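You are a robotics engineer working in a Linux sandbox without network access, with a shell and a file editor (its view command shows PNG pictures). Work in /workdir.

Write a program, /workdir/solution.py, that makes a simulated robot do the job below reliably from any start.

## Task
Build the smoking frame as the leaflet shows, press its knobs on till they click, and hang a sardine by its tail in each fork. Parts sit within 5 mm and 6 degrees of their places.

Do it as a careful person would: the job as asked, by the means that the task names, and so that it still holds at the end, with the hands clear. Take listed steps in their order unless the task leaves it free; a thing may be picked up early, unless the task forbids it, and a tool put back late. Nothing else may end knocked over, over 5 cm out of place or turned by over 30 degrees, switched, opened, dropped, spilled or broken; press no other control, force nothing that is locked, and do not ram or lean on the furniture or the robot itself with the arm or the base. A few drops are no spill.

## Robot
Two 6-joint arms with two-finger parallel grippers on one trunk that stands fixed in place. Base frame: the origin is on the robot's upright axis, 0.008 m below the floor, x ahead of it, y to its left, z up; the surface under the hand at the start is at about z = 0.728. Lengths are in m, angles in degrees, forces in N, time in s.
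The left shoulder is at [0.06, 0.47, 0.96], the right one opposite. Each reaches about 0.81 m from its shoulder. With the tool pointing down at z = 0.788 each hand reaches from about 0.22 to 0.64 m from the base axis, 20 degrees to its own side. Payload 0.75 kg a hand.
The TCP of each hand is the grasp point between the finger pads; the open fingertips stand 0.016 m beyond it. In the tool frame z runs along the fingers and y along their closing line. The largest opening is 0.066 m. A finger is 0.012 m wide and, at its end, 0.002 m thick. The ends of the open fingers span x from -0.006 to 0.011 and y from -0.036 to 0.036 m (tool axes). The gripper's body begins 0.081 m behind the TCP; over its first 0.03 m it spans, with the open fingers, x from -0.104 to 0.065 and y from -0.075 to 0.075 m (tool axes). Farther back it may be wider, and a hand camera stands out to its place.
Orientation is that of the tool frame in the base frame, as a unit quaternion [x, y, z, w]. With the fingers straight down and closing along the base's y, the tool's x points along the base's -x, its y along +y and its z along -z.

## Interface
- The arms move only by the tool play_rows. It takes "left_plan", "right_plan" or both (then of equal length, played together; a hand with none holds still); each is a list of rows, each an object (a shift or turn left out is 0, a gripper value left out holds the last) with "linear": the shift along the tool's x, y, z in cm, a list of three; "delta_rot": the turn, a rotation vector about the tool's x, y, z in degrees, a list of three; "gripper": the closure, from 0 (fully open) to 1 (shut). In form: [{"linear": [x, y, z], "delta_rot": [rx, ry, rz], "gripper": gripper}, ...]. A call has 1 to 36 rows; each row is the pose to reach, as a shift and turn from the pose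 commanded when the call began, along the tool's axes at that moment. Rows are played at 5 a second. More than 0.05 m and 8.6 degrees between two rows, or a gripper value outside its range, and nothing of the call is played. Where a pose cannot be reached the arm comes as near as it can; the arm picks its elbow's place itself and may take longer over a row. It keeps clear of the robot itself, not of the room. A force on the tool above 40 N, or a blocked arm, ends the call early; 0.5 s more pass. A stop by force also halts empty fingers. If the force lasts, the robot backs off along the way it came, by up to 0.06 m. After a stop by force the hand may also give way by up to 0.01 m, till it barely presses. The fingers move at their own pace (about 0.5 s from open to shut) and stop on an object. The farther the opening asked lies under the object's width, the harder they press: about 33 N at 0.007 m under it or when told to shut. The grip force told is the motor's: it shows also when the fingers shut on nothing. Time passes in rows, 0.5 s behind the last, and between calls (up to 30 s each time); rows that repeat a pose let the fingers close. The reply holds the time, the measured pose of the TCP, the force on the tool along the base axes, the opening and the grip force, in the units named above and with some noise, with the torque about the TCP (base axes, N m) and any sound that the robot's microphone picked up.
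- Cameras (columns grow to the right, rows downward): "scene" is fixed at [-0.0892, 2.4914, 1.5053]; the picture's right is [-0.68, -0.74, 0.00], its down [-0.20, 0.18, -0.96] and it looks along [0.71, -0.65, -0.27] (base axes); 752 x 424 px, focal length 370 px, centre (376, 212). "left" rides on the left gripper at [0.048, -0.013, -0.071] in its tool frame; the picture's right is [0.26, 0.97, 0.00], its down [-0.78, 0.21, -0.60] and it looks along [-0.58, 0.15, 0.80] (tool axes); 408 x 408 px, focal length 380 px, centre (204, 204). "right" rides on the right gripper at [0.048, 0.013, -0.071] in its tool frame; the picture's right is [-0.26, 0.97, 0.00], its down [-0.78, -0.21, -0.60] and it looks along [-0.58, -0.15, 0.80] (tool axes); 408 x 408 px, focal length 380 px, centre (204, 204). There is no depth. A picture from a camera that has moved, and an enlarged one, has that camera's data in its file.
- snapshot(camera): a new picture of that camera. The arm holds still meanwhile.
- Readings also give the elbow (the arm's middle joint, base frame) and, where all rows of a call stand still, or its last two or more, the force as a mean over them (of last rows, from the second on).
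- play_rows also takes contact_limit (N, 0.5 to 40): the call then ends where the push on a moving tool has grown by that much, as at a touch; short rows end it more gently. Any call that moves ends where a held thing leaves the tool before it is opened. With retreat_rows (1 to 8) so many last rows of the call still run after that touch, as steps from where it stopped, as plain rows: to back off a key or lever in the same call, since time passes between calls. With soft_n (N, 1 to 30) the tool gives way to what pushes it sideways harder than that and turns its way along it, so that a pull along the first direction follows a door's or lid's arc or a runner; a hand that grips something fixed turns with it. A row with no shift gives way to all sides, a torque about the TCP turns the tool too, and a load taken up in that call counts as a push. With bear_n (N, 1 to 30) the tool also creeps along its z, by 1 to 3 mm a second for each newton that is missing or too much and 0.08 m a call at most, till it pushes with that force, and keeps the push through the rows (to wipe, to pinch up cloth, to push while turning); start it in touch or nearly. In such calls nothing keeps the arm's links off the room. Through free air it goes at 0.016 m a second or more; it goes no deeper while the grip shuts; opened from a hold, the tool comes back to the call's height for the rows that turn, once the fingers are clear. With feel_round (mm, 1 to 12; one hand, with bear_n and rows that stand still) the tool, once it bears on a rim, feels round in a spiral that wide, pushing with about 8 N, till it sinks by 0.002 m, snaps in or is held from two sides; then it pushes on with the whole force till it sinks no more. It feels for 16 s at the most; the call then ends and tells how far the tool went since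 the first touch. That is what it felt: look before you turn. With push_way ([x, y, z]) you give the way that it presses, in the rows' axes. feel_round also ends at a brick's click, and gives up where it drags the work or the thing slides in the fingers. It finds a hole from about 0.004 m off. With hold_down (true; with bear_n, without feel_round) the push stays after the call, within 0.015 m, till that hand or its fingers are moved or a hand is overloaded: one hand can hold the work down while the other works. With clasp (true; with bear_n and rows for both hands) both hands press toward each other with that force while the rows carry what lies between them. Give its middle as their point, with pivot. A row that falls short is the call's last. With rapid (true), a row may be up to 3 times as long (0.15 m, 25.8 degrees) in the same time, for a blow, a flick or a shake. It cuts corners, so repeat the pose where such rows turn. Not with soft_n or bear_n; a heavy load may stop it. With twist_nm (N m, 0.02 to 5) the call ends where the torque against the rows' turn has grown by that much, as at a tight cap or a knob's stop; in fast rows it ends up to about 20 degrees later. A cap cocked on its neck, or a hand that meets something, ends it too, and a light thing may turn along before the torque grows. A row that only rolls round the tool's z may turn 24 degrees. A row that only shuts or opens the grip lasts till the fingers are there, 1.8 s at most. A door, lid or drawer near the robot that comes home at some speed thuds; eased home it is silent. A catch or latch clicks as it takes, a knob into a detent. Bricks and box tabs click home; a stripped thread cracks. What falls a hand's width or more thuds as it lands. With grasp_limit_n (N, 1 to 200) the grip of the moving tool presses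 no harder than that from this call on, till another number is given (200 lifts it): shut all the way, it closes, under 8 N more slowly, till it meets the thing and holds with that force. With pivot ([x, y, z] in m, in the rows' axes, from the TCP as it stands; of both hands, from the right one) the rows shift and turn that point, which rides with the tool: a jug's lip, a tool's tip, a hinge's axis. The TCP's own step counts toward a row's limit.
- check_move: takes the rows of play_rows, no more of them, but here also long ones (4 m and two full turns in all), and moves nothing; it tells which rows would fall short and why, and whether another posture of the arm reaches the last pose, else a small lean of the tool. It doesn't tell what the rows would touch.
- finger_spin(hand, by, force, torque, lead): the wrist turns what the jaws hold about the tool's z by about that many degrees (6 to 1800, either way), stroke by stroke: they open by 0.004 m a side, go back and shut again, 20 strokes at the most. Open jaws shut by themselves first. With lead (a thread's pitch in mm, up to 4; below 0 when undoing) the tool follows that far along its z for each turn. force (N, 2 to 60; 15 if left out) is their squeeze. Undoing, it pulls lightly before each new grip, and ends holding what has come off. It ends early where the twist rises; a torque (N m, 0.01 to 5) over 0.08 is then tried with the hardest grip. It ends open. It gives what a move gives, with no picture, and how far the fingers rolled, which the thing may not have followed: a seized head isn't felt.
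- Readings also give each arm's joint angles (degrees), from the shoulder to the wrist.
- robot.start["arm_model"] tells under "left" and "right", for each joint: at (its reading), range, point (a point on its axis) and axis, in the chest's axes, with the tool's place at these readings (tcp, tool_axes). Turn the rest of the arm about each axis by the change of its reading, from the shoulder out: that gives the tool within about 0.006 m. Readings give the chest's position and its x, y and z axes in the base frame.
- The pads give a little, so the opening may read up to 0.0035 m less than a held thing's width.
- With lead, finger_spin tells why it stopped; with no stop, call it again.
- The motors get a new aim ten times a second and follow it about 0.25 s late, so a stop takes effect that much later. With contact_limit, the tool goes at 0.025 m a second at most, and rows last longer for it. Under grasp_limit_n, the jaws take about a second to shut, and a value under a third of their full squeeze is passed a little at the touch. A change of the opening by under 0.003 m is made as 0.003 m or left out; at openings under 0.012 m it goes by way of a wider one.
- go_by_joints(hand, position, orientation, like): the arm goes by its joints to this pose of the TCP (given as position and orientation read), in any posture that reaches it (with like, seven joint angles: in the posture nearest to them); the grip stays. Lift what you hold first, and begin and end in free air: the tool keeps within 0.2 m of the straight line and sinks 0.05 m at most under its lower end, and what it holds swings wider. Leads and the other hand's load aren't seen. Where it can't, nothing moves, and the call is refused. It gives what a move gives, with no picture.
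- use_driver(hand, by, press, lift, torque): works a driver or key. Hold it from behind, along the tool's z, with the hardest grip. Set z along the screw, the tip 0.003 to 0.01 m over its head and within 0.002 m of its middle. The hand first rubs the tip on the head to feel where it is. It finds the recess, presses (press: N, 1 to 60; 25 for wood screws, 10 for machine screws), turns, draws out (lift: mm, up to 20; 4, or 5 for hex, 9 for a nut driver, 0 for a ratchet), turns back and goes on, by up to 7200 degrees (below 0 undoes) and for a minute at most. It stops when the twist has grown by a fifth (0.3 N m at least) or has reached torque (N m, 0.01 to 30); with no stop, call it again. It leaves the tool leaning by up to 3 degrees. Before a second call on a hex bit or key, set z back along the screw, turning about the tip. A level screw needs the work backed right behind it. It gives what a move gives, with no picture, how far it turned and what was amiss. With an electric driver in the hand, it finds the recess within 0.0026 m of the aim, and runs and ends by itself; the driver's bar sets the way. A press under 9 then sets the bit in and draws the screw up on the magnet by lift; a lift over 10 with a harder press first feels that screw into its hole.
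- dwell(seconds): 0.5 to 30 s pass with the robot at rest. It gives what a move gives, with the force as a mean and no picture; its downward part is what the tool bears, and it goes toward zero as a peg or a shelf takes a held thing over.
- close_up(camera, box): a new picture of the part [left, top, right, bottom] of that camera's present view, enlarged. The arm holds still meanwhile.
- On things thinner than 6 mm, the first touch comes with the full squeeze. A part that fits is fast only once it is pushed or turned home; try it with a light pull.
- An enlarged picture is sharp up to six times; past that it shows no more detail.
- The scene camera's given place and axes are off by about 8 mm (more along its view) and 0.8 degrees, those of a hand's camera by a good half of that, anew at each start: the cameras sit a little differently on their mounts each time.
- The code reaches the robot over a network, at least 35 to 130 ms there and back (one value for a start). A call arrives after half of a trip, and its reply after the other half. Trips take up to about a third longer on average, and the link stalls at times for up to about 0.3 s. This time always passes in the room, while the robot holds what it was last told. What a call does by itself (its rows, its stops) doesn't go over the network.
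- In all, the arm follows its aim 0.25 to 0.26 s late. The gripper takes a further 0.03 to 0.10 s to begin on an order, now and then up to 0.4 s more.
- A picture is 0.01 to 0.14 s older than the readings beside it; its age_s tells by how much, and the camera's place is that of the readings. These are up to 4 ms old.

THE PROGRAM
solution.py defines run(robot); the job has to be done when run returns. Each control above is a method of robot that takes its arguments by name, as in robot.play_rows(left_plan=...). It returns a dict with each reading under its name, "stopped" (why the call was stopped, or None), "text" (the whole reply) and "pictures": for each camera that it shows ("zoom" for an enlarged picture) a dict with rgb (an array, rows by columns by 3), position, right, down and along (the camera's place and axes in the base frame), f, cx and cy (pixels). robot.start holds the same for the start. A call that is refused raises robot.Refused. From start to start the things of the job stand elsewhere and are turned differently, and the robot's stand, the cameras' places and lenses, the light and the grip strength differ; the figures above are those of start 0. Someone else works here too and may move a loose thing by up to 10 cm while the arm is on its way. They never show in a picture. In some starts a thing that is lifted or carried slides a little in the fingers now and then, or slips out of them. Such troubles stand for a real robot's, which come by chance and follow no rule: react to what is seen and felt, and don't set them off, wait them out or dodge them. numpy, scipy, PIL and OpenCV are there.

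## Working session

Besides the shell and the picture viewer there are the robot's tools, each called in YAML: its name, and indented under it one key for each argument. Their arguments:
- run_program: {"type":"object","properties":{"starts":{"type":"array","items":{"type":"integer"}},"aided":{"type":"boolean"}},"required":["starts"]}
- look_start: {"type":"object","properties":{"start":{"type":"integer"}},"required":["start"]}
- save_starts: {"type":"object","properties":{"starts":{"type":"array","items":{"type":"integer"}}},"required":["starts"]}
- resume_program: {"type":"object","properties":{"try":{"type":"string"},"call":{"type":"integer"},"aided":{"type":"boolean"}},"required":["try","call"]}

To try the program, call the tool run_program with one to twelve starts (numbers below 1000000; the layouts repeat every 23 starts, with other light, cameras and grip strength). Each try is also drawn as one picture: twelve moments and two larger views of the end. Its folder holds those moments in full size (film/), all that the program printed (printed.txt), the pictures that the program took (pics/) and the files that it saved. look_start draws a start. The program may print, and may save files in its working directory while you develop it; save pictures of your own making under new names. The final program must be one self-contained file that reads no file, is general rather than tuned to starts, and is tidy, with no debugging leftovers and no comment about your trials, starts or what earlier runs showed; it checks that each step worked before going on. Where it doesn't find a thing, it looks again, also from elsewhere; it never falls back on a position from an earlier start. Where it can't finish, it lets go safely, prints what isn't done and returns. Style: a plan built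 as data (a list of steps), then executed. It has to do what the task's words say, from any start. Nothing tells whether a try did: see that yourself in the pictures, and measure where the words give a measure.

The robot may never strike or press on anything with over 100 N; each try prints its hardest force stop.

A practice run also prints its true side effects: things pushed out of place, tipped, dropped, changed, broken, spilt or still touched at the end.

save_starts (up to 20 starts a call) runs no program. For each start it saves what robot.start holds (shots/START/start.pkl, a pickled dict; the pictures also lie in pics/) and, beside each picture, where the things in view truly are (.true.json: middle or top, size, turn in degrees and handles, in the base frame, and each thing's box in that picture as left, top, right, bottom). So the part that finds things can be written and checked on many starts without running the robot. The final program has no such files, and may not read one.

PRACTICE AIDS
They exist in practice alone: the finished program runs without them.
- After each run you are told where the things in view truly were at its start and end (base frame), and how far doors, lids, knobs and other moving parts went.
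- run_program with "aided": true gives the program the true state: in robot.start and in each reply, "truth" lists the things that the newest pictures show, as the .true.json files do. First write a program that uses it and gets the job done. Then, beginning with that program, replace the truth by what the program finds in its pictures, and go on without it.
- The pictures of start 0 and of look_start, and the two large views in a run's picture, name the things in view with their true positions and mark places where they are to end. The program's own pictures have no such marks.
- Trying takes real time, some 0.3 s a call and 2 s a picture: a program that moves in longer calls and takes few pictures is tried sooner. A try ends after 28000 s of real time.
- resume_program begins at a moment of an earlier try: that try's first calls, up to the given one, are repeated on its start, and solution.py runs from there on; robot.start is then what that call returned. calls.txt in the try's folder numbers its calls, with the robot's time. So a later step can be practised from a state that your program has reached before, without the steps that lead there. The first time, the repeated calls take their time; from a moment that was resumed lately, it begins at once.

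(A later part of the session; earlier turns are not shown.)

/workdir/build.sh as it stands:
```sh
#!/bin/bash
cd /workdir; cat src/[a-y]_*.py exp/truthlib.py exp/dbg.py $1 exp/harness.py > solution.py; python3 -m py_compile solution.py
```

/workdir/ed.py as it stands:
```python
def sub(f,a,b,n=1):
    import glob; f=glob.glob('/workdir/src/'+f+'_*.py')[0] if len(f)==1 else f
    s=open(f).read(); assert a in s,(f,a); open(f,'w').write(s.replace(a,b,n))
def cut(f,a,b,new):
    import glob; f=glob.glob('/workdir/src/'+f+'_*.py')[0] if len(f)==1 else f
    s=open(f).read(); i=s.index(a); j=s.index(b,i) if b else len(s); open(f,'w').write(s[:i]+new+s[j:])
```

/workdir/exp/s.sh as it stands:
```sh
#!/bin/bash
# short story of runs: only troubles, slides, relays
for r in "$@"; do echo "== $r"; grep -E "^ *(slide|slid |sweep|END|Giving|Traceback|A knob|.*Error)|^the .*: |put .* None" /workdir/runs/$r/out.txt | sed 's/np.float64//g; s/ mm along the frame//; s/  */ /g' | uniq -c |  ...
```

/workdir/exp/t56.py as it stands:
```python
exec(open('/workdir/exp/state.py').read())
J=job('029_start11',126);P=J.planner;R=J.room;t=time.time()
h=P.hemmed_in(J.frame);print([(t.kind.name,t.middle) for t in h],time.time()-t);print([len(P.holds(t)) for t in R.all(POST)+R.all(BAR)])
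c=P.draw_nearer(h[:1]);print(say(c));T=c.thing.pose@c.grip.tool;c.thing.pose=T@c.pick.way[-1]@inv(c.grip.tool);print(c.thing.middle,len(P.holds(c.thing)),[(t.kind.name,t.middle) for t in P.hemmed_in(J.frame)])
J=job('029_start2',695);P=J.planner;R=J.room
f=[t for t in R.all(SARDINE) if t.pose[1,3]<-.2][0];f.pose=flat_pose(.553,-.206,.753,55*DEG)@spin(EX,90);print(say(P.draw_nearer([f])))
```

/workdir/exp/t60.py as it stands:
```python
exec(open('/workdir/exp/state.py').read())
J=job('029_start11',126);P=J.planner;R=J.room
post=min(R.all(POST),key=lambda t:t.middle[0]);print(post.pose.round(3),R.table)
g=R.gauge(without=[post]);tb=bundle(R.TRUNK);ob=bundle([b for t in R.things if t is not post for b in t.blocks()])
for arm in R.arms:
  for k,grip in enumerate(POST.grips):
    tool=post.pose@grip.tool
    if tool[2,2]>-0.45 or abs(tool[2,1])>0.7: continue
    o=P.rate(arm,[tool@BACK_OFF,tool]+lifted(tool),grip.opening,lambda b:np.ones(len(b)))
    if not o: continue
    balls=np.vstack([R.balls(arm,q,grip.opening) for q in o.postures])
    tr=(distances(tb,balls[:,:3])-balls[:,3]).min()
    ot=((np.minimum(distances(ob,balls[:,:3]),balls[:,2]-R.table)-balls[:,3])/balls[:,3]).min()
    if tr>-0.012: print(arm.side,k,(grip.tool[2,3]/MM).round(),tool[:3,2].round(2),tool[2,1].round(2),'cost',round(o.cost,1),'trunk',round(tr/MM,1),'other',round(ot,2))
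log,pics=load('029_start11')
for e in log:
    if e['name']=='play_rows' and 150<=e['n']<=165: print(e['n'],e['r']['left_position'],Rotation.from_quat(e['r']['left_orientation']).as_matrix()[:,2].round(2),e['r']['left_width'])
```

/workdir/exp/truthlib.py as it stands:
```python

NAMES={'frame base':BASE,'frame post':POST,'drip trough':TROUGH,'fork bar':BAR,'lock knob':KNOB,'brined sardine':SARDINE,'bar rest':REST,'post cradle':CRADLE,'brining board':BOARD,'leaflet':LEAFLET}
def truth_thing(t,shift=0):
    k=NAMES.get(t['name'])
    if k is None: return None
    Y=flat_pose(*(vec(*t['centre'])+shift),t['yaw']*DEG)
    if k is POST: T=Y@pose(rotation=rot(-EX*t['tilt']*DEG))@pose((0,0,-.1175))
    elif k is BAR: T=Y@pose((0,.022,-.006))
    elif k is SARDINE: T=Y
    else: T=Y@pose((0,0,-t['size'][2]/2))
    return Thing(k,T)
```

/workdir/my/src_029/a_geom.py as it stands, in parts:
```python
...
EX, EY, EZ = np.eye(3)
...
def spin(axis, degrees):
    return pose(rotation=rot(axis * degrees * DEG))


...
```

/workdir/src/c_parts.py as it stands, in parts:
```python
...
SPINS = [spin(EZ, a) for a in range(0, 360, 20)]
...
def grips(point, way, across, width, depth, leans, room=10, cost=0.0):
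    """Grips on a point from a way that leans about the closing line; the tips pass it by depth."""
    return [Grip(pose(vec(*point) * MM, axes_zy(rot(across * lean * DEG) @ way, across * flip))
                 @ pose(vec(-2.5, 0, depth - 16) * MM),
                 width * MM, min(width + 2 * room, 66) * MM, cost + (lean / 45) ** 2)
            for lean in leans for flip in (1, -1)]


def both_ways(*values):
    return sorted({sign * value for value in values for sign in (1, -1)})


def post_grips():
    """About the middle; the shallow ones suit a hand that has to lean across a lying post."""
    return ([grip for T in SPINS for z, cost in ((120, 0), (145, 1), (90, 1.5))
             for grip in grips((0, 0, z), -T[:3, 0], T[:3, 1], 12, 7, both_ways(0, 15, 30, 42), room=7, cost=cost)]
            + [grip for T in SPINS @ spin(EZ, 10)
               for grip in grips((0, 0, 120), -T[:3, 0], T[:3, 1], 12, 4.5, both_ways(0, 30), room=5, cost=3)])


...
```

```bash
cd /workdir && cat > /tmp/e.py <<'E'
from ed import *
sub('c','''            + [grip for T in SPINS @ spin(EZ, 10)
               for grip in grips((0, 0, 120), -T[:3, 0], T[:3, 1], 12, 4.5, both_ways(0, 30), room=5, cost=3)])''',
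'''            + [grip for T in (spin(EZ, 180 + lean) for lean in both_ways(30, 35, 40)) for z in (120, 95)
               for grip in grips((0, 0, z), -T[:3, 0], T[:3, 1], 12, 4.2, both_ways(0, 15, 30), room=4.5, cost=6 * abs(T[1, 0]))])''')
E
PYTHONPATH=. python3 /tmp/e.py && python3 exp/t56.py; python3 exp/t60.py 2>&1 | awk '$2>=756' | head -40; cat exp/t57.py | head -30
```

```text
[('trough', array([ 0.623, -0.043,  0.727]))] 1.017221450805664
[33, 77, 34]
right trough cost 3.7 at [-79.   3.  31.] skew -90 lean/roll [-32.  -0.] q [ 39.  63.  53. -31.  46.  63.] n 10
[ 0.578 -0.121  0.727] 24 []
right sardine cost 1.0 at [-24.   7.   0.] skew 0 lean/roll [0. 0.] q [ 26.  51.  67.   0.  62. -29.] n 7
left 818 121.0 [-0.44 -0.33 -0.84] -0.5 cost 0.4 trunk -2.2 other 1.81
left 819 125.0 [-0.44 -0.33 -0.84] 0.5 cost 0.3 trunk -4.8 other 2.07
left 820 117.0 [-0.49 -0.07 -0.87] -0.5 cost 0.2 trunk -0.3 other 1.98
left 821 122.0 [-0.49 -0.07 -0.87] 0.5 cost 0.4 trunk -0.4 other 2.0
left 822 115.0 [-0.51  0.19 -0.84] -0.5 cost 0.2 trunk 0.4 other 1.58
left 823 119.0 [-0.51  0.19 -0.84] 0.5 cost 0.5 trunk 0.4 other 1.68
left 824 112.0 [-0.49  0.43 -0.75] -0.5 cost 0.1 trunk -4.8 other 1.0
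left 825 116.0 [-0.49  0.43 -0.75] 0.5 cost 0.6 trunk -3.3 other 1.13
left 828 96.0 [-0.44 -0.33 -0.84] -0.5 cost 0.3 trunk -0.2 other 1.92
left 829 100.0 [-0.44 -0.33 -0.84] 0.5 cost 0.3 trunk -2.9 other 1.91
left 830 92.0 [-0.49 -0.07 -0.87] -0.5 cost 0.2 trunk 3.1 other 1.9
left 831 98.0 [-0.49 -0.07 -0.87] 0.5 cost 0.4 trunk 2.9 other 1.92
left 832 90.0 [-0.51  0.19 -0.84] -0.5 cost 0.1 trunk 3.8 other 1.53
left 833 94.0 [-0.51  0.19 -0.84] 0.5 cost 0.5 trunk 3.8 other 1.62
left 834 87.0 [-0.49  0.43 -0.75] -0.5 cost 0.1 trunk -1.4 other 0.88
left 835 91.0 [-0.49  0.43 -0.75] 0.5 cost 0.6 trunk 0.1 other 1.36
left 836 124.0 [-0.42 -0.57 -0.71] -0.57 cost 0.5 trunk -11.1 other 0.6
left 838 121.0 [-0.51 -0.33 -0.79] -0.57 cost 0.3 trunk 0.1 other 1.23
left 839 125.0 [-0.51 -0.33 -0.79] 0.57 cost 0.3 trunk -0.1 other 1.51
left 840 117.0 [-0.56 -0.08 -0.82] -0.57 cost 0.2 trunk 1.0 other 1.45
left 841 122.0 [-0.56 -0.08 -0.82] 0.57 cost 0.4 trunk 0.9 other 1.47
left 842 115.0 [-0.58  0.18 -0.79] -0.57 cost 0.2 trunk 1.9 other 1.09
left 843 119.0 [-0.58  0.18 -0.79] 0.57 cost 0.5 trunk 1.9 other 1.18
left 844 112.0 [-0.56  0.43 -0.71] -0.57 cost 0.2 trunk 1.8 other 0.54
left 845 116.0 [-0.56  0.43 -0.71] 0.57 cost 0.5 trunk 1.7 other 0.64
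left 846 99.0 [-0.42 -0.57 -0.71] -0.57 cost 0.5 trunk -7.9 other 0.8
left 847 103.0 [-0.42 -0.57 -0.71] 0.57 cost 0.3 trunk -11.6 other 1.33
left 848 96.0 [-0.51 -0.33 -0.79] -0.57 cost 0.3 trunk 3.4 other 1.39
left 849 100.0 [-0.51 -0.33 -0.79] 0.57 cost 0.3 trunk 3.1 other 1.39
left 850 92.0 [-0.56 -0.08 -0.82] -0.57 cost 0.2 trunk 4.4 other 1.4
left 851 98.0 [-0.56 -0.08 -0.82] 0.57 cost 0.4 trunk 4.3 other 1.41
left 852 90.0 [-0.58  0.18 -0.79] -0.57 cost 0.2 trunk 5.2 other 1.05
left 853 94.0 [-0.58  0.18 -0.79] 0.57 cost 0.5 trunk 5.2 other 1.13
left 854 87.0 [-0.56  0.43 -0.71] -0.57 cost 0.2 trunk 4.7 other 0.72
left 855 91.0 [-0.56  0.43 -0.71] 0.57 cost 0.6 trunk 4.7 other 0.84
left 856 124.0 [-0.48 -0.57 -0.66] -0.64 cost 0.4 trunk -2.3 other 0.13
left 857 128.0 [-0.48 -0.57 -0.66] 0.64 cost 0.2 trunk -6.0 other 0.63
left 858 121.0 [-0.58 -0.34 -0.74] -0.64 cost 0.3 trunk 1.3 other 0.73
left 859 125.0 [-0.58 -0.34 -0.74] 0.64 cost 0.3 trunk 1.0 other 0.99
left 860 117.0 [-0.63 -0.09 -0.77] -0.64 cost 0.2 trunk 2.5 other 0.92
exec(open('/workdir/exp/t31.py').read().split("def one")[0])
U=sorted({(s%23,round(BS[s][0,3]/.02),round(BS[s][1,3]/.02)):s for s in sorted(BS,reverse=True) if BS[s] is not None}.values(),key=lambda s:(s%23,s))
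print(len(U),len(BS))
for s in U:
    B=BS[s];th=[Thing(KN[n],B@T) for n,T in LAY[s%23]]
    o=[(t.kind.name,t.middle[:2].round(3).tolist(),round((t.middle[2]-B[2,3])/MM,1)) for t in th if t.kind.grips and t.middle[0]<.25]
    if o: print(s,s%23,o)
```

```bash
cd /workdir && ./build.sh exp/none.py && cp -r src my/src_030
```

```text
(no output)
```

run_program:
  starts: [15,16,11,2,4,5,6,8]
  aided: true

```text
start 15: the program ran to its end; ended at 1806 s after 774 calls; force stops 0; side effects: none; picture: runs/030_start15/film.png
truly, at the start (base frame, m): frame base middle [0.532, -0.014, 0.737], turned -83.0 degrees; frame post middle [0.285, 0.334, 0.736], turned 6.0 degrees; drip trough middle [0.412, 0.073, 0.731], turned -87.0 degrees; frame post middle [0.324, -0.399, 0.736], turned -171.0 degrees; drip trough middle [0.412, -0.129, 0.731], turned -95.0 degrees; fork bar middle [0.312, -0.02, 0.738], turned -87.0 degrees; brined sardine middle [0.404, 0.338, 0.738], turned 94.0 degrees; brined sardine middle [0.492, 0.339, 0.738], turned 88.0 degrees; brined sardine middle [0.603, 0.351, 0.73], turned 91.0 degrees; brined sardine middle [0.467, -0.359, 0.738], turned -84.0 degrees; brined sardine middle [0.533, -0.356, 0.738], turned -89.0 degrees; brined sardine middle [0.748, -0.313, 0.728], turned 116.0 degrees; lock knob middle [0.349, 0.241, 0.734], turned -95.0 degrees; lock knob middle [0.381, -0.273, 0.734], turned -119.0 degrees; brining board middle [0.533, -0.354, 0.724], turned -87.0 degrees; post cradle middle [0.321, -0.386, 0.728], turned -81.0 degrees
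truly, at the end (base frame, m): frame base middle [0.489, -0.012, 0.737], turned -96.0 degrees; frame post middle [0.538, 0.174, 0.844], turned 134.0 degrees; drip trough middle [0.486, 0.074, 0.739], turned -96.0 degrees; frame post middle [0.5, -0.204, 0.844], turned 9.0 degrees; drip trough middle [0.472, -0.095, 0.739], turned -96.0 degrees; fork bar middle [0.496, -0.013, 0.942], turned -96.0 degrees; brined sardine middle [0.515, 0.073, 0.873], turned -4.0 degrees; brined sardine middle [0.52, 0.131, 0.873], turned -4.0 degrees; brined sardine middle [0.506, 0.016, 0.873], turned -39.0 degrees; brined sardine middle [0.491, -0.158, 0.873], turned -12.0 degrees; brined sardine middle [0.497, -0.1, 0.873], turned -7.0 degrees; brined sardine middle [0.756, -0.316, 0.728], turned 101.0 degrees

start 16: the program ran to its end; ended at 1888 s after 815 calls; force stops 0; side effects: none; picture: runs/030_start16/film.png
truly, at the start (base frame, m): frame base middle [0.545, -0.012, 0.729], turned -85.0 degrees; frame post middle [0.279, 0.288, 0.728], turned 7.0 degrees; drip trough middle [0.407, 0.051, 0.723], turned -72.0 degrees; frame post middle [0.361, -0.431, 0.728], turned -179.0 degrees; drip trough middle [0.439, -0.141, 0.723], turned -79.0 degrees; fork bar middle [0.319, -0.043, 0.73], turned -84.0 degrees; brined sardine middle [0.434, 0.316, 0.73], turned 100.0 degrees; brined sardine middle [0.5, 0.325, 0.73], turned 95.0 degrees; brined sardine middle [0.578, 0.36, 0.73], turned 115.0 degrees; brined sardine middle [0.593, -0.381, 0.73], turned -78.0 degrees; brined sardine middle [0.658, -0.371, 0.73], turned -83.0 degrees; brined sardine middle [0.772, -0.397, 0.727], turned 79.0 degrees; lock knob middle [0.362, 0.234, 0.726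], turned 68.0 degrees; lock knob middle [0.408, -0.295, 0.726], turned -102.0 degrees; bar rest middle [0.339, -0.041, 0.718], turned -84.0 degrees; post cradle middle [0.36, -0.418, 0.72], turned -89.0 degrees
truly, at the end (base frame, m): frame base middle [0.501, -0.01, 0.729], turned -98.0 degrees; drip trough middle [0.503, 0.078, 0.731], turned -98.0 degrees; frame post middle [0.503, -0.202, 0.836], turned 8.0 degrees; drip trough middle [0.48, -0.094, 0.731], turned -98.0 degrees; fork bar middle [0.508, -0.011, 0.934], turned -98.0 degrees; brined sardine middle [0.53, 0.073, 0.865], turned 156.0 degrees; brined sardine middle [0.538, 0.131, 0.865], turned -172.0 degrees; brined sardine middle [0.521, 0.016, 0.865], turned 136.0 degrees; brined sardine middle [0.497, -0.156, 0.865], turned -177.0 degrees; brined sardine middle [0.783, -0.397, 0.72], turned 95.0 degrees; lock knob middle [0.557, 0.174, 0.953], turned 133.0 degrees; lock knob middle [0.502, -0.202, 0.953], turned -161.0 degrees

start 11: the program ran to its end; ended at 848 s after 338 calls; force stops 0; side effects: none; picture: runs/030_start11/film.png
truly, at the start (base frame, m): frame base middle [0.458, 0.032, 0.736], turned -89.0 degrees; drip trough middle [0.336, 0.095, 0.729], turned -87.0 degrees; drip trough middle [0.624, -0.043, 0.729], turned 84.0 degrees; brined sardine middle [0.344, 0.402, 0.736], turned 84.0 degrees; brined sardine middle [0.409, 0.392, 0.736], turned 79.0 degrees; brined sardine middle [0.474, 0.433, 0.736], turned 78.0 degrees; brined sardine middle [0.46, -0.381, 0.736], turned -67.0 degrees; brined sardine middle [0.522, -0.358, 0.736], turned -72.0 degrees; brined sardine middle [0.644, -0.297, 0.73], turned -133.0 degrees; lock knob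 middle [0.297, 0.206, 0.733], turned 90.0 degrees; lock knob middle [0.356, -0.078, 0.733], turned -128.0 degrees; brining board middle [0.409, 0.39, 0.722], turned -99.0 degrees; leaflet middle [0.691, 0.351, 0.85], turned -98.0 degrees; brining board middle [0.521, -0.357, 0.722], turned -70.0 degrees
truly, at the end (base frame, m): frame base middle [0.458, 0.032, 0.736], turned -89.0 degrees; frame post middle [0.487, 0.222, 0.843], turned 100.0 degrees; drip trough middle [0.449, -0.055, 0.737], turned -90.0 degrees; frame post middle [0.493, -0.158, 0.843], turned 65.0 degrees; drip trough middle [0.447, 0.119, 0.737], turned 91.0 degrees; fork bar middle [0.235, 0.011, 0.737], turned -89.0 degrees; brined sardine middle [0.344, 0.402, 0.736], turned 84.0 degrees; brined sardine middle [0.409, 0.392, 0.736], turned 79.0 degrees; brined sardine middle [0.474, 0.433, 0.736], turned 78.0 degrees; brined sardine middle [0.46, -0.381, 0.736], turned -67.0 degrees; brined sardine middle [0.522, -0.358, 0.736], turned -72.0 degrees; brined sardine middle [0.644, -0.297, 0.73], turned -133.0 degrees; lock knob middle [0.297, 0.206, 0.733], turned 90.0 degrees; lock knob middle [0.356, -0.078, 0.733], turned -128.0 degrees

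start 2: the program ran to its end; ended at 2047 s after 918 calls; force stops 0; side effects: none; picture: runs/030_start2/film.png
truly, at the start (base frame, m): frame base middle [0.553, 0.124, 0.743], turned 97.0 degrees; frame post middle [0.315, 0.501, 0.742], turned -11.0 degrees; drip trough middle [0.418, 0.23, 0.736], turned -88.0 degrees; frame post middle [0.318, -0.201, 0.742], turned 175.0 degrees; drip trough middle [0.421, 0.048, 0.736], turned -93.0 degrees; fork bar middle [0.327, 0.139, 0.744], turned -91.0 degrees; brined sardine middle [0.472, 0.502, 0.743], turned 76.0 degrees; brined sardine middle [0.54, 0.485, 0.743], turned 85.0 degrees; brined sardine middle [0.606, 0.482, 0.743], turned 88.0 degrees; brined sardine middle [0.481, -0.295, 0.743], turned -98.0 degrees; brined sardine middle [0.569, -0.287, 0.743], turned 98.0 degrees; brined sardine middle [0.666, -0.267, 0.738], turned 96.0 degrees; lock knob middle [0.385, 0.398, 0.74], turned -82.0 degrees; lock knob middle [0.383, -0.1, 0.74], turned -102.0 degrees; post cradle middle [0.312, 0.489, 0.733], turned -101.0 degrees; brining board middle [0.54, 0.484, 0.729], turned -93.0 degrees
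truly, at the end (base frame, m): frame base middle [0.553, 0.124, 0.743], turned 97.0 degrees; frame post middle [0.5, 0.309, 0.85], turned 166.0 degrees; drip trough middle [0.551, 0.211, 0.744], turned -83.0 degrees; frame post middle [0.546, -0.068, 0.85], turned 27.0 degrees; drip trough middle [0.572, 0.041, 0.744], turned -83.0 degrees; fork bar middle [0.547, 0.123, 0.947], turned 97.0 degrees; brined sardine middle [0.533, 0.151, 0.878], turned 176.0 degrees; brined sardine middle [0.525, 0.208, 0.878], turned -169.0 degrees; brined sardine middle [0.519, 0.266, 0.878], turned -172.0 degrees; brined sardine middle [0.54, 0.093, 0.878], turned -179.0 degrees; brined sardine middle [0.554, -0.022, 0.878], turned 172.0 degrees; brined sardine middle [0.55, 0.036, 0.879], turned -179.0 degrees; lock knob middle [0.502, 0.309, 0.966], turned -102.0 degrees; lock knob middle [0.548, -0.068, 0.966], turned -68.0 degrees

start 4: the program ran to its end; ended at 2019 s after 916 calls; force stops 0; side effects: none; picture: runs/030_start4/film.png
truly, at the start (base frame, m): frame base middle [0.535, -0.071, 0.738], turned -96.0 degrees; frame post middle [0.354, 0.329, 0.737], turned -5.0 degrees; drip trough middle [0.44, 0.065, 0.732], turned -93.0 degrees; drip trough middle [0.409, -0.166, 0.732], turned -95.0 degrees; fork bar middle [0.328, -0.034, 0.739], turned -96.0 degrees; brined sardine middle [0.501, 0.308, 0.739], turned 95.0 degrees; brined sardine middle [0.567, 0.31, 0.739], turned 90.0 degrees; brined sardine middle [0.652, 0.325, 0.739], turned -110.0 degrees; brined sardine middle [0.414, -0.473, 0.739], turned -124.0 degrees; brined sardine middle [0.516, -0.425, 0.739], turned -100.0 degrees; brined sardine middle [0.633, -0.4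, 0.731], turned 84.0 degrees; lock knob middle [0.397, 0.229, 0.735], turned -90.0 degrees; bar rest middle [0.349, -0.037, 0.727], turned -96.0 degrees; brining board middle [0.517, -0.424, 0.725], turned -98.0 degrees; post cradle middle [0.276, -0.372, 0.729], turned -95.0 degrees; post cradle middle [0.351, 0.316, 0.729], turned -95.0 degrees
truly, at the end (base frame, m): frame base middle [0.535, -0.071, 0.738], turned -96.0 degrees; frame post middle [0.585, 0.115, 0.845], turned 154.0 degrees; drip trough middle [0.533, 0.015, 0.74], turned -96.0 degrees; drip trough middle [0.518, -0.155, 0.74], turned -96.0 degrees; fork bar middle [0.542, -0.072, 0.943], turned -96.0 degrees; brined sardine middle [0.567, 0.072, 0.874], turned -30.0 degrees; brined sardine middle [0.561, 0.013, 0.874], turned 115.0 degrees; brined sardine middle [0.553, -0.044, 0.874], turned 165.0 degrees; brined sardine middle [0.538, -0.217, 0.874], turned 90.0 degrees; brined sardine middle [0.547, -0.101, 0.874], turned 180.0 degrees; brined sardine middle [0.539, -0.159, 0.874], turned 171.0 degrees

start 5: the program ran to its end; ended at 2154 s after 960 calls; force stops 0; side effects: none; picture: runs/030_start5/film.png
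truly, at the start (base frame, m): frame base middle [0.501, 0.022, 0.73], turned 77.0 degrees; frame post middle [0.279, 0.39, 0.729], turned -6.0 degrees; drip trough middle [0.362, 0.146, 0.723], turned -96.0 degrees; drip trough middle [0.353, -0.066, 0.723], turned -93.0 degrees; fork bar middle [0.269, 0.046, 0.731], turned -93.0 degrees; brined sardine middle [0.419, 0.37, 0.73], turned 92.0 degrees; brined sardine middle [0.49, 0.419, 0.73], turned -92.0 degrees; brined sardine middle [0.551, 0.369, 0.73], turned 90.0 degrees; brined sardine middle [0.445, -0.371, 0.73], turned -75.0 degrees; brined sardine middle [0.51, -0.357, 0.73], turned -80.0 degrees; brined sardine middle [0.59, -0.373, 0.73], turned 105.0 degrees; lock knob middle [0.339, 0.378, 0.727], turned -82.0 degrees; post cradle middle [0.255, -0.298, 0.72], turned -92.0 degrees; brining board middle [0.51, -0.355, 0.716], turned -78.0 degrees; brining board middle [0.485, 0.368, 0.716], turned -91.0 degrees; post cradle middle [0.277, 0.378, 0.72], turned -96.0 degrees
truly, at the end (base frame, m): frame base middle [0.544, 0.016, 0.73], turned 90.0 degrees; frame post middle [0.514, 0.206, 0.837], turned -159.0 degrees; drip trough middle [0.555, 0.102, 0.731], turned -90.0 degrees; frame post middle [0.513, -0.174, 0.837], turned 43.0 degrees; drip trough middle [0.552, -0.069, 0.731], turned -90.0 degrees; fork bar middle [0.537, 0.016, 0.935], turned 90.0 degrees; brined sardine middle [0.527, 0.103, 0.866], turned -163.0 degrees; brined sardine middle [0.531, 0.045, 0.866], turned -167.0 degrees; brined sardine middle [0.526, -0.071, 0.866], turned 159.0 degrees; brined sardine middle [0.526, -0.129, 0.866], turned 173.0 degrees; brined sardine middle [0.527, -0.013, 0.866], turned 176.0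 degrees; lock knob middle [0.516, 0.206, 0.953], turned -170.0 degrees

start 6: the program ran to its end; ended at 1830 s after 849 calls; force stops 0; side effects: none; picture: runs/030_start6/film.png
truly, at the start (base frame, m): frame base middle [0.574, 0.001, 0.744], turned -87.0 degrees; frame post middle [0.311, 0.379, 0.743], turned 7.0 degrees; drip trough middle [0.446, 0.126, 0.737], turned -100.0 degrees; frame post middle [0.361, -0.384, 0.743], turned -170.0 degrees; drip trough middle [0.46, -0.114, 0.737], turned -82.0 degrees; fork bar middle [0.343, -0.001, 0.745], turned -88.0 degrees; brined sardine middle [0.472, 0.335, 0.745], turned 98.0 degrees; brined sardine middle [0.538, 0.34, 0.745], turned 93.0 degrees; brined sardine middle [0.604, 0.346, 0.745], turned 96.0 degrees; brined sardine middle [0.547, -0.389, 0.745], turned -73.0 degrees; brined sardine middle [0.611, -0.374, 0.745], turned -78.0 degrees; brined sardine middle [0.766, -0.384, 0.739], turned -14.0 degrees; lock knob middle [0.385, 0.304, 0.741], turned -68.0 degrees; lock knob middle [0.42, -0.283, 0.741], turned -151.0 degrees; bar rest middle [0.364, -0.001, 0.732], turned -88.0 degrees; post cradle middle [0.358, -0.372, 0.734], turned -80.0 degrees
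truly, at the end (base frame, m): frame base middle [0.507, 0.012, 0.744], turned -107.0 degrees; frame post middle [0.591, 0.185, 0.851], turned 143.0 degrees; drip trough middle [0.522, 0.098, 0.745], turned -107.0 degrees; frame post middle [0.481, -0.178, 0.851], turned -2.0 degrees; drip trough middle [0.474, -0.066, 0.745], turned -107.0 degrees; fork bar middle [0.513, 0.01, 0.949], turned -107.0 degrees; brined sardine middle [0.565, 0.146, 0.88], turned -165.0 degrees; brined sardine middle [0.549, 0.09, 0.88], turned 145.0 degrees; brined sardine middle [0.528, 0.036, 0.88], turned 146.0 degrees; brined sardine middle [0.497, -0.076, 0.88], turned 146.0 degrees; brined sardine middle [0.481, -0.131, 0.88], turned 175.0 degrees; brined sardine middle [0.515, -0.021, 0.88], turned 142.0 degrees; lock knob middle [0.59, 0.186, 0.968], turned -134.0 degrees; lock knob middle [0.479, -0.178, 0.968], turned 159.0 degrees

start 8: the program ran to its end; ended at 1779 s after 835 calls; force stops 0; side effects: none; picture: runs/030_start8/film.png
truly, at the start (base frame, m): frame base middle [0.57, -0.057, 0.742], turned -88.0 degrees; frame post middle [0.338, 0.296, 0.741], turned 3.0 degrees; drip trough middle [0.441, 0.068, 0.735], turned -85.0 degrees; frame post middle [0.294, -0.376, 0.741], turned 175.0 degrees; drip trough middle [0.429, -0.213, 0.735], turned -104.0 degrees; fork bar middle [0.324, -0.043, 0.743], turned -92.0 degrees; brined sardine middle [0.488, 0.344, 0.742], turned 86.0 degrees; brined sardine middle [0.544, 0.284, 0.742], turned 82.0 degrees; brined sardine middle [0.63, 0.301, 0.742], turned 78.0 degrees; brined sardine middle [0.488, -0.429, 0.742], turned -93.0 degrees; brined sardine middle [0.554, -0.436, 0.742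], turned -98.0 degrees; brined sardine middle [0.62, -0.443, 0.742], turned -95.0 degrees; lock knob middle [0.401, 0.248, 0.739], turned -108.0 degrees; lock knob middle [0.415, -0.393, 0.739], turned -121.0 degrees; bar rest middle [0.345, -0.043, 0.73], turned -92.0 degrees; post cradle middle [0.337, 0.284, 0.732], turned -87.0 degrees
truly, at the end (base frame, m): frame base middle [0.514, -0.049, 0.742], turned -105.0 degrees; frame post middle [0.592, 0.127, 0.849], turned 146.0 degrees; drip trough middle [0.526, 0.037, 0.743], turned -105.0 degrees; frame post middle [0.495, -0.24, 0.849], turned 23.0 degrees; drip trough middle [0.484, -0.128, 0.743], turned -105.0 degrees; fork bar middle [0.52, -0.05, 0.947], turned -105.0 degrees; brined sardine middle [0.553, 0.031, 0.878], turned 3.0 degrees; brined sardine middle [0.568, 0.087, 0.878], turned -70.0 degrees; brined sardine middle [0.538, -0.025, 0.878], turned -1.0 degrees; brined sardine middle [0.489, -0.192, 0.878], turned -135.0 degrees; brined sardine middle [0.508, -0.137, 0.878], turned 0.0 degrees; brined sardine middle [0.523, -0.081, 0.878], turned 7.0 degrees; lock knob middle [0.59, 0.128, 0.965], turned -131.0 degrees; lock knob middle [0.493, -0.24, 0.965], turned 178.0 degrees
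```

```bash
cd /workdir; exp/s.sh 030_start{15,16,11,2,4,5,6,8}
```

```text
== 030_start15
 sweep 19 121
 slide right post 19.0 [-6. 2. 57.] [-60. 0.] [ 32. 44. 105. 30. -31. -18.] call 292
 slid [ 0.4944 -0.0179 0.7145] -98.59986600370324
 sweep 6 333
 slide left sardine 3.8 [-72. 5. 14.] [-12.3665 19.5346] [ 15. 55. 60. 16. 62. -82.] call 660
 slid [0.5677 0.3616 0.7289] 90.89425546868726
 sweep 5 693
 slide right sardine 11.2 [38. 5. 21.] [-28.552 17.6469] [ 18. 62. 49. -14. 36. 53.] call 746
 slid [ 0.7452 -0.3165 0.7246] 116.3733040585135
 sweep 5 773
     13 the sardine at +29: no hand can bring it
Giving up: the sardine at +29 keeps failing
END 774 cpu 253
== 030_start16
 sweep 19 117
 sweep 19 167
 slide right post 21.9 [-7. 0. 57.] [-60. 0.] [ 25. 45. 106. -13. -30. 7.] call 324
 slid [ 0.5003 -0.0157 0.7079] -101.1167596987633
 sweep 6 367
 slide right sardine 2.4 [-29. -2. 12.] [ 0.8407 -8.9192] [ 13. 58. 56. -1. 58. -83.] call 713
 slid [ 0.5977 -0.3595 0.7285] -83.97233522724655
 sweep 5 750
 slide right sardine 7.1 [-62. 8. 9.] [-54.3161 -17.0607] [ -5. 63. 56. -136. -31. 103.] call 796
the sardine at +29: a straight move is out of reach
     13 the sardine at +29: no hand can bring it
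Giving up: the sardine at +29 keeps failing
END 815 cpu 258
== 030_start11
 sweep 19 122
 slide right trough 3.7 [-79. 3. 31.] [-32. 0.] [ 38. 63. 53. -31. 45. 63.] call 132
 slid [ 0.5784 -0.121 0.7151] 83.40666154616515
 sweep 4 164
     14 the fork bar at +0: no hand can bring it
Giving up: the fork bar at +0 keeps failing
END 338 cpu 146
== 030_start2
 sweep 19 115
 put -87 right None call 497
 slide right sardine 4.9 [-67. 8. 9.] [-38.932 -30.588] [ 3. 62. 49. -148. -61. 98.] call 736
 slid [ 0.6226 -0.3323 0.7403] 98.1478426489564
 sweep 5 778
 slide right sardine 1.4 [-27. 2. 7.] [-15.9218 -17.8001] [ 7. 56. 59. 13. 56. -53.] call 782
 slid [ 0.6406 -0.3518 0.7368] 53.667033262949516
 sweep 5 810
 put -87 right None call 817
END 918 cpu 306
== 030_start4
 sweep 19 125
the sardine at +145: it does not go in
 slide right sardine 3.3 [-68. 4. 11.] [-39.203 -8.5804] [ -9. 56. 65. 35. 60. -83.] call 685
 slid [ 0.6372 -0.3704 0.7312] 83.28650987521934
 sweep 5 715
 slide left sardine 3.3 [-21. -1. 12.] [13.9684 7.3797] [ 17. 59. 52. -17. 61. -85.] call 763
 slid [0.5801 0.3254 0.739 ] -109.95286474576018
 sweep 4 796
END 916 cpu 270
== 030_start5
 sweep 19 135
the fork bar at +0: the fork bar is not in the left hand
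 sweep 6 326
 slide right post 5.0 [-6. 2. 57.] [-60. 0.] [ 40. 37. 127. 1. -44. 0.] call 525
 slid [0.5488 0.0292 0.7114] 91.29214810672896
 sweep 6 568
END 960 cpu 305
== 030_start6
 sweep 18 124
 slide right post 31.4 [-6. -2. 57.] [-60. -0.] [ 18. 48. 91. -66. -32. 43.] call 292
 slid [0.5079 0.0096 0.722 ] -107.09067786056076
 sweep 6 339
 put 29 right None call 738
END 849 cpu 242
== 030_start8
 sweep 19 126
 slide right post 31.6 [-6. 2. 57.] [-60. 0.] [ 20. 45. 103. -21. -28. 13.] call 293
 slid [ 0.5185 -0.0453 0.7208] -105.12912886087568
 sweep 6 340
the knob at +190: the knob is not to be seen where it was expected
 sweep 3 426
 slide left sardine 2.4 [-29. 2. 12.] [0.3579 8.336 ] [ 19. 56. 56. -1. 60. -82.] call 707
 slid [0.5826 0.3228 0.7403] 78.29688220876287
 sweep 4 737
END 835 cpu 256
```

```bash
cd /workdir && cat exp/t31.py; python3 exp/t57.py
```

```text
import os; os.environ['OMP_NUM_THREADS']='1';os.environ['OPENBLAS_NUM_THREADS']='1'
import sys; sys.path.insert(0,'/workdir')
from off import *
exec(open('exp/truthlib.py').read())
LAY,BS=pickle.load(open('my/lay.pkl','rb'));KN={k.name:k for k in NAMES.values()}
log,pics=load('016')
def world(s):
    L=Lookout(Fake(log,pics));B=BS[s];R=L.room;R.table=B[2,3];R.unknown=[]
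    R.things=[Thing(KN[n],B@T) for n,T in LAY[s%23] if n!='leaflet']
    b=[t.middle for t in R.all(BOARD)];bar=R.all(BAR)[0];M=flat_pose(*bar.pose[:2,3],R.table,yaw_of(bar.pose)+math.pi/2)
    R.mat=bundle([block(M,(-100,-600,-999),(600,600,999))])
    F=Frame();F.base=R.all(BASE)[0]
    return L,F,Planner(R)
class Dry(Job):
    def __init__(J,L,F,P): J.eyes,J.frame,J.planner,J.room=L,F,P,L.room;J.out='';J.c=None;J.trace=[]
    def slide(J,c,parts):
        T=c.thing.pose@c.grip.tool;ch=T@c.pick.way[-1]@inv(T)
        for p in parts: p.pose=ch@p.pose
        J.out+='D' if parts[0].kind is BASE else 'd';J.trace.append([Thing(t.kind,t.pose) for t in J.room.things])
    def take(J,c): J.c=c
def one(s,keep=None):
    L,F,P=world(s);R=L.room;out=[];t0=time.time();J=Dry(L,F,P)
    for st in [s for s in F.steps if s.kind]:
        st.tries=1
        J.out='';J.c=None;things=[t for t in R.all(st.kind) if t not in F.whole()]
        try:
            for k in range(9):
                if not J.c: J.fetch(st)
            if not J.c: raise Trouble()
            c=J.c;th=c.thing;p=c.put
            out.append(J.out+(f'{c.arm.side[0]}{c.cost:.0f}' if p else 'rel'))
        except Trouble:
            if not things: out.append('---');continue
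            th=things[0];pk=any(P.picks(a,t) for a in R.arms for t in things);pt=any(f(g) for f in[P.putting(a,st) for a in R.arms] for g in st.kind.grips)
            out.append(J.out+('REL' if pk and pt else 'PUT' if pk else 'PIK' if pt else 'NON'))
        st.thing=th;th.pose=st.seat(th)
    if keep is not None: keep+=J.trace
    B=F.base.pose
    return f'{s:3d} L{s%23:<2d} {BS[s][0,3]:.2f} {BS[s][1,3]:+.2f} {yaw_of(BS[s])/DEG:4.0f} '+' '.join(out)+(f' -> {B[0,3]:.2f} {B[1,3]:.2f} {yaw_of(B)/DEG:.0f}' if 'D' in ''.join(out) else '')+f' {time.time()-t0:.0f}s'
UNIQ=list({(s%23,round(BS[s][0,3]/.02),round(BS[s][1,3]/.02)):s for s in sorted(BS,reverse=True) if BS[s] is not None}.values())
if __name__=='__main__':
    import multiprocessing as mp
    ss=[int(a) for a in sys.argv[1:]] or sorted(UNIQ,key=lambda s:(s%23,s))
    with mp.Pool(2) as p:
        for r in p.imap(one,ss): print(r,flush=True)
48 83
7 7 [('post', [0.225, 0.28], np.float64(17.5))]
54 8 [('post', [0.246, -0.328], np.float64(17.5))]
11 11 [('post', [0.199, 0.366], np.float64(18.5)), ('fork bar', [0.244, 0.011], np.float64(19.3))]
12 12 [('post', [0.248, -0.358], np.float64(17.5))]
39 16 [('post', [0.223, 0.336], np.float64(17.5))]
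18 18 [('post', [0.245, 0.726], np.float64(18.5))]
87 18 [('post', [0.228, 0.373], np.float64(18.5)), ('fork bar', [0.238, -0.016], np.float64(20.3))]
19 19 [('post', [0.246, 0.381], np.float64(17.5))]
21 21 [('post', [0.249, -0.289], np.float64(17.5))]
44 21 [('post', [0.23, -0.034], np.float64(17.5))]
45 22 [('post', [0.247, 0.002], np.float64(18.5)), ('post', [0.178, -0.774], np.float64(18.5)), ('fork bar', [0.229, -0.381], np.float64(20.3))]
68 22 [('post', [0.222, -0.377], np.float64(18.5))]
```

```bash
cd /workdir && sed -n 140,368p src/d_arm.py
```

```text
    def develop(self, data):
        """The picture, whose stated place also tells the joint angles more finely than the readings."""
        picture = Picture(data, None)
        finer = self.nominal.nearest(self.stated_camera(data) @ inv(self.stated_mount), self.motors, -4 * DEG)
        if finer is not None and np.abs(finer - self.motors).max() < 3 * DEG:
            self.motors = finer
        picture.arm, picture.motors, picture.width = self, self.motors, self.width
        return self.register(picture)

    def register(self, picture):
        """Give a picture its camera's pose and the fingers' places by the present calibration."""
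        picture.camera, picture.opening = self.camera(picture.motors, self.errors), None
        picture.screens = [(FINGERS[side], self.finger_place(side, picture.width), 1.2 * MM) for side in FINGERS]
        return picture

    def snapshot(self):
        return self.develop(self.call("snapshot", camera=self.side)["pictures"][self.side])

    def close_up(self, points, border=6):
        """An enlarged picture of the part of the view in which the points show."""
        pixels = self.lens.pixels(apply(inv(self.tool @ self.mount()), points))
        low, high = pixels.min(0) - border, pixels.max(0) + border
        full = self.lens.size.min()
        side = max((high - low).max(), full / 6)
        if side > 0.8 * full:
            return self.snapshot()
        corner = np.clip((low + high - side) / 2, 0, self.lens.size - side).astype(int)
        box = corner.tolist() + (corner + int(side)).tolist()
        return self.develop(self.call("close_up", camera=self.side, box=box)["pictures"]["zoom"])

    # -- moves

    def send(self, aims, grip=None, free=True, **options):
        """Play the motors' aims as rows, in free air or not; returns why they were stopped, if they were."""
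        before, forward = self.motors, self.nominal.forward
        aims = [aim for a, b in zip([self.aim] + aims, aims)
                for aim in np.linspace(a, b, 2 + int(max(vec(*gap(forward(a), forward(b))) / (0.047, 8.2 * DEG))))[1:]]
        for first in range(0, len(aims), 36):
            part = aims[first:first + 36]
            rows = []
            for aim in part:
                step = inv(self.command) @ forward(aim)
                rows.append({"linear": (step[:3, 3] * 100).tolist(), "delta_rot": (rotvec(step) / DEG).tolist()})
                if grip is not None:
                    rows[-1]["gripper"] = float(np.clip(1 - grip / self.OPEN, 0, 1))
            try:
                reply = self.call("play_rows", **{self.side + "_plan": rows}, **options)
            except self.robot.Refused as refusal:
                raise Trouble(f"a move was refused: {refusal}") from refusal
            self.read(reply)
            stopped = reply["stopped"] or ("out of reach" if "out of reach" in reply["text"] else None)
            self.track([self.aim] + part, stopped)
            if stopped:
                return stopped
        if free:
            self.feel_band(before, aims)
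        return None

    def track(self, aims, stopped):
        """Keep count of the commanded pose, from which the next rows are measured."""
        measured = self.nominal.forward(self.motors)
        self.aim = aims[-1]
        if stopped and "row's line" in stopped:
            line = [a + t * (b - a) for a, b in zip(aims, aims[1:]) for t in np.linspace(0, 1, 8)]
            self.aim = min(line, key=lambda aim: gap(self.nominal.forward(aim), measured)[0])
        elif stopped:
            self.aim = self.motors
        self.command = self.nominal.forward(self.aim)
        self.command_known = self.command_known and self.aim is aims[-1]

    def by_joints(self, aim):
        """In free air, command an aim absolutely; this also gets through the straight wrist."""
        T = self.nominal.forward(aim)
        try:
            reply = self.call("go_by_joints", hand=self.side, position=T[:3, 3].tolist(), like=np.insert(aim / DEG, 2, 0).tolist(),
                              orientation=Rotation.from_matrix(T[:3, :3]).as_quat().tolist())
        except self.robot.Refused:
            return self.send(list(np.linspace(self.aim, aim, 8)[1:]))
        self.read(reply)
        self.command_known = True
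        self.track([self.aim, aim], reply["stopped"])
        return reply["stopped"]

    def go(self, postures, grip=None):
        """Go through postures in free air."""
        pace = (0.025, 5 * DEG) if self.held else ()
        for bent, run in itertools.groupby(filled([self.q] + postures), lambda q: abs(q[4]) > 12 * DEG):
            run = list(run)
            for leg in [run] if bent else np.array_split(run, 1 + len(run) // 20):
                stopped = self.follow(leg, *pace, grip=grip) if bent else self.by_joints(self.aim_for(leg[-1]))
                if stopped:
                    raise Stopped(stopped)
        if np.abs(self.q - postures[-1]).max() > 8 * DEG:
            raise Stopped("the arm came to another posture")
        if not self.command_known:
            self.by_joints(self.aim)

    def aim_for(self, q, lead=0):
        """The aim that brings the arm to a posture, with each joint moving down (-1), up (1) or neither."""
        motors = q - self.misreading(q - self.misreading(q, self.errors), self.errors)
        low, high = self.band(motors)
        return motors + low + (high - low) * (1 + lead) / 2

    def lead(self):
        low, high = self.band(self.motors)
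        return np.clip(2 * (self.aim - self.motors - low) / (high - low) - 1, -1, 1)

    def follow(self, postures, step=0.035, turn=7 * DEG, grip=None, **options):
        """Go through the postures, easing in and out, with sag and friction allowed for."""
        dense = filled([self.q] + list(postures))
        poses = [self.kin.forward(q) for q in dense]
        rows = np.cumsum([0] + [max(vec(*gap(a, b)) / (step, turn)) + 1e-9 for a, b in zip(poses, poses[1:])])
        count = math.ceil(rows[-1]) + 2
        pace = np.minimum(1, np.minimum(np.arange(count) + 1, count - np.arange(count)) / 3)
        marks = np.r_[0, np.cumsum(pace)] / pace.sum() * rows[-1]
        path = np.column_stack([np.interp(marks, rows, dense[:, j]) for j in range(6)])
        lead, aims = self.lead(), []
        for before, q in zip(path, path[1:]):
            lead = np.clip(lead + np.clip((q - before) / (0.06 * DEG), -1.2, 1.2), -1, 1)
            aims.append(self.aim_for(q, lead))
        return self.send(aims + aims[-1:] * 2, grip, **options)

    def straight(self, poses, like=None):
        """The postures along straight lines through the poses, or None where they jump or end."""
        q = self.q if like is None else like
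        postures = []
        for A, B in zip([self.kin.forward(q)] + list(poses), poses):
            count = math.ceil(max(vec(*gap(A, B)) / (0.008, 3 * DEG)) + 1e-6)
            for k in range(count):
                following = self.kin.nearest(between(A, B, (k + 1) / count), q, -DEG)
                if following is None or np.abs(following - q).max() > 25 * DEG:
                    return None
                q = following
                postures.append(q)
        return postures

    def line(self, *poses, step=0.008, turn=3 * DEG, **options):
        postures = self.straight(poses)
        if postures is None:
            raise Trouble("a straight move is out of reach")
        stopped = self.follow(postures, step, turn, **options)
        if stopped:
            raise Stopped(stopped)

    def deviation(self, goal, point):
        """How far a point of the tool and the tool's turn are from a goal, and how the joints change that."""
        tool, J = self.tool, self.kin.jacobian(self.q)
        J[:3] += np.cross(J[3:].T, tool[:3, :3] @ point).T
        return np.r_[apply(goal, point) - apply(tool, point), rotvec(goal[:3, :3] @ tool[:3, :3].T)], J

    def settle(self, goal, slack=(1, 1, 2), twist_slack=(1, 1, 1), point=(0, 0, 0), frame=np.eye(3), tries=7):
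        """Nudge single joints till the tool's point is at its goal within slack (mm, degrees)."""
        scale = 1 / np.r_[vec(*slack) * MM, vec(*twist_slack) * DEG]
        to_frame = np.kron(np.eye(2), frame.T) * scale[:, None]
        scatter = vec(0.06, 0.1, 0.14, 0.15, 0.17, 0.14) * DEG
        for attempt in range(tries + 1):
            miss, J = (to_frame @ part for part in self.deviation(goal, point))
            if np.abs(miss).max() <= 1 or attempt == tries:
                break
            choices = []
            for used in map(np.array, list(itertools.product((0, 1), repeat=6))[1:]):
                move = np.linalg.solve((J * used).T @ (J * used) + np.eye(6) / (4 * DEG) ** 2, (J * used).T @ miss)
                choices.append((np.sum((J @ move - miss) ** 2) + np.sum((J * scatter * used) ** 2), move))
            move = min(choices, key=lambda choice: choice[0])[1]
            move = move / max(1, np.abs(move).max() / (2 * DEG))
            lead = np.where(np.abs(move) > 0.02 * DEG, np.sign(move), np.clip(self.lead(), -0.4, 0.4))
            stopped = self.send([self.aim_for(self.q + move, lead)] * 3)
            if stopped:
                raise Stopped(stopped)
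        return np.abs(miss).max()

    def press(self, goal, point, most):
        """Push down with a point of the tool, harder and harder but without straying from the goal.

        Returns the force at which something clicked, or None.
        """
        aims, clicked = [self.aim], None
        self.hear("snap", "click")
        for force in range(3, most + 1, 3):
            miss, J = self.deviation(goal, point)
            print('   press', force, (miss / np.repeat((MM, DEG), 3)).round(1), self.force)  # DEBUG
            if norm(miss[:2]) > 7 * MM or miss[2] > 12 * MM or norm(self.force) > 35:
                break
            correction = np.linalg.lstsq(J, miss * (1.2, 1.2, 0, 0.7, 0.7, 0.7), rcond=0.01)[0]
            aims.append(aims[-1] + correction - 3 * J[2] / self.STIFFNESS)
            if self.send([(aims[-2] + aims[-1]) / 2] + aims[-1:] * 2, free=False):
                return None
            if self.hear("snap", "click"):
                clicked = force
                break
        self.send(aims[::-1], free=False)
        return clicked

    def hear(self, *sounds):
        """Whether one of these sounds was heard since it was last asked for."""
        return sum(self.sounds.pop(sound, 0) for sound in sounds) > 0

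    def haul(self, poses):
        """Draw something along these poses, pulling as much harder as it drags, and ease off at the end."""
        strain = np.zeros(6)
        for T in poses + poses[-1:]:
            q = self.kin.nearest(T, self.q, -DEG)
            if q is None or self.send(list(np.linspace(self.aim, self.aim_for(q) + strain, 6)[[1, 2, 3, 4, 5, 5]]), free=False):
                break
            strain += vec(1.5, 0.8, 0.8, 0.5, 0.5, 0.5) * (q - self.q)
            strain /= max(1, norm(strain * self.STIFFNESS) / 8, np.abs(strain).max() / (6 * DEG))
            print('   haul', ((T - self.tool)[:3, 3] / MM).round(1), (strain * self.STIFFNESS).round(2), self.force, self.width)  # DEBUG
        self.send(list(np.linspace(self.aim, self.aim_for(self.q), 10)[1:]), free=False)

    def withdraw(self):
        """Go back into free air by the way that was noted for it."""
        way, self.way_out = self.way_out, []
        if way:
            self.command_known = False
            self.line(*way, free=False)

    def holds(self):
        return 0.5 * self.held.grip.width < self.width < self.held.grip.width + 3 * MM

    def check_hold(self):
        if not self.holds():
            raise Trouble(f"the {self.held.kind.name} is not in the {self.side} hand")

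    def open(self, width=OPEN):
        self.send([self.aim] * 4, width, free=False)

    def shut(self, force=200):
        self.send([self.aim] * 6, 0.0, free=False, grasp_limit_n=force)
```

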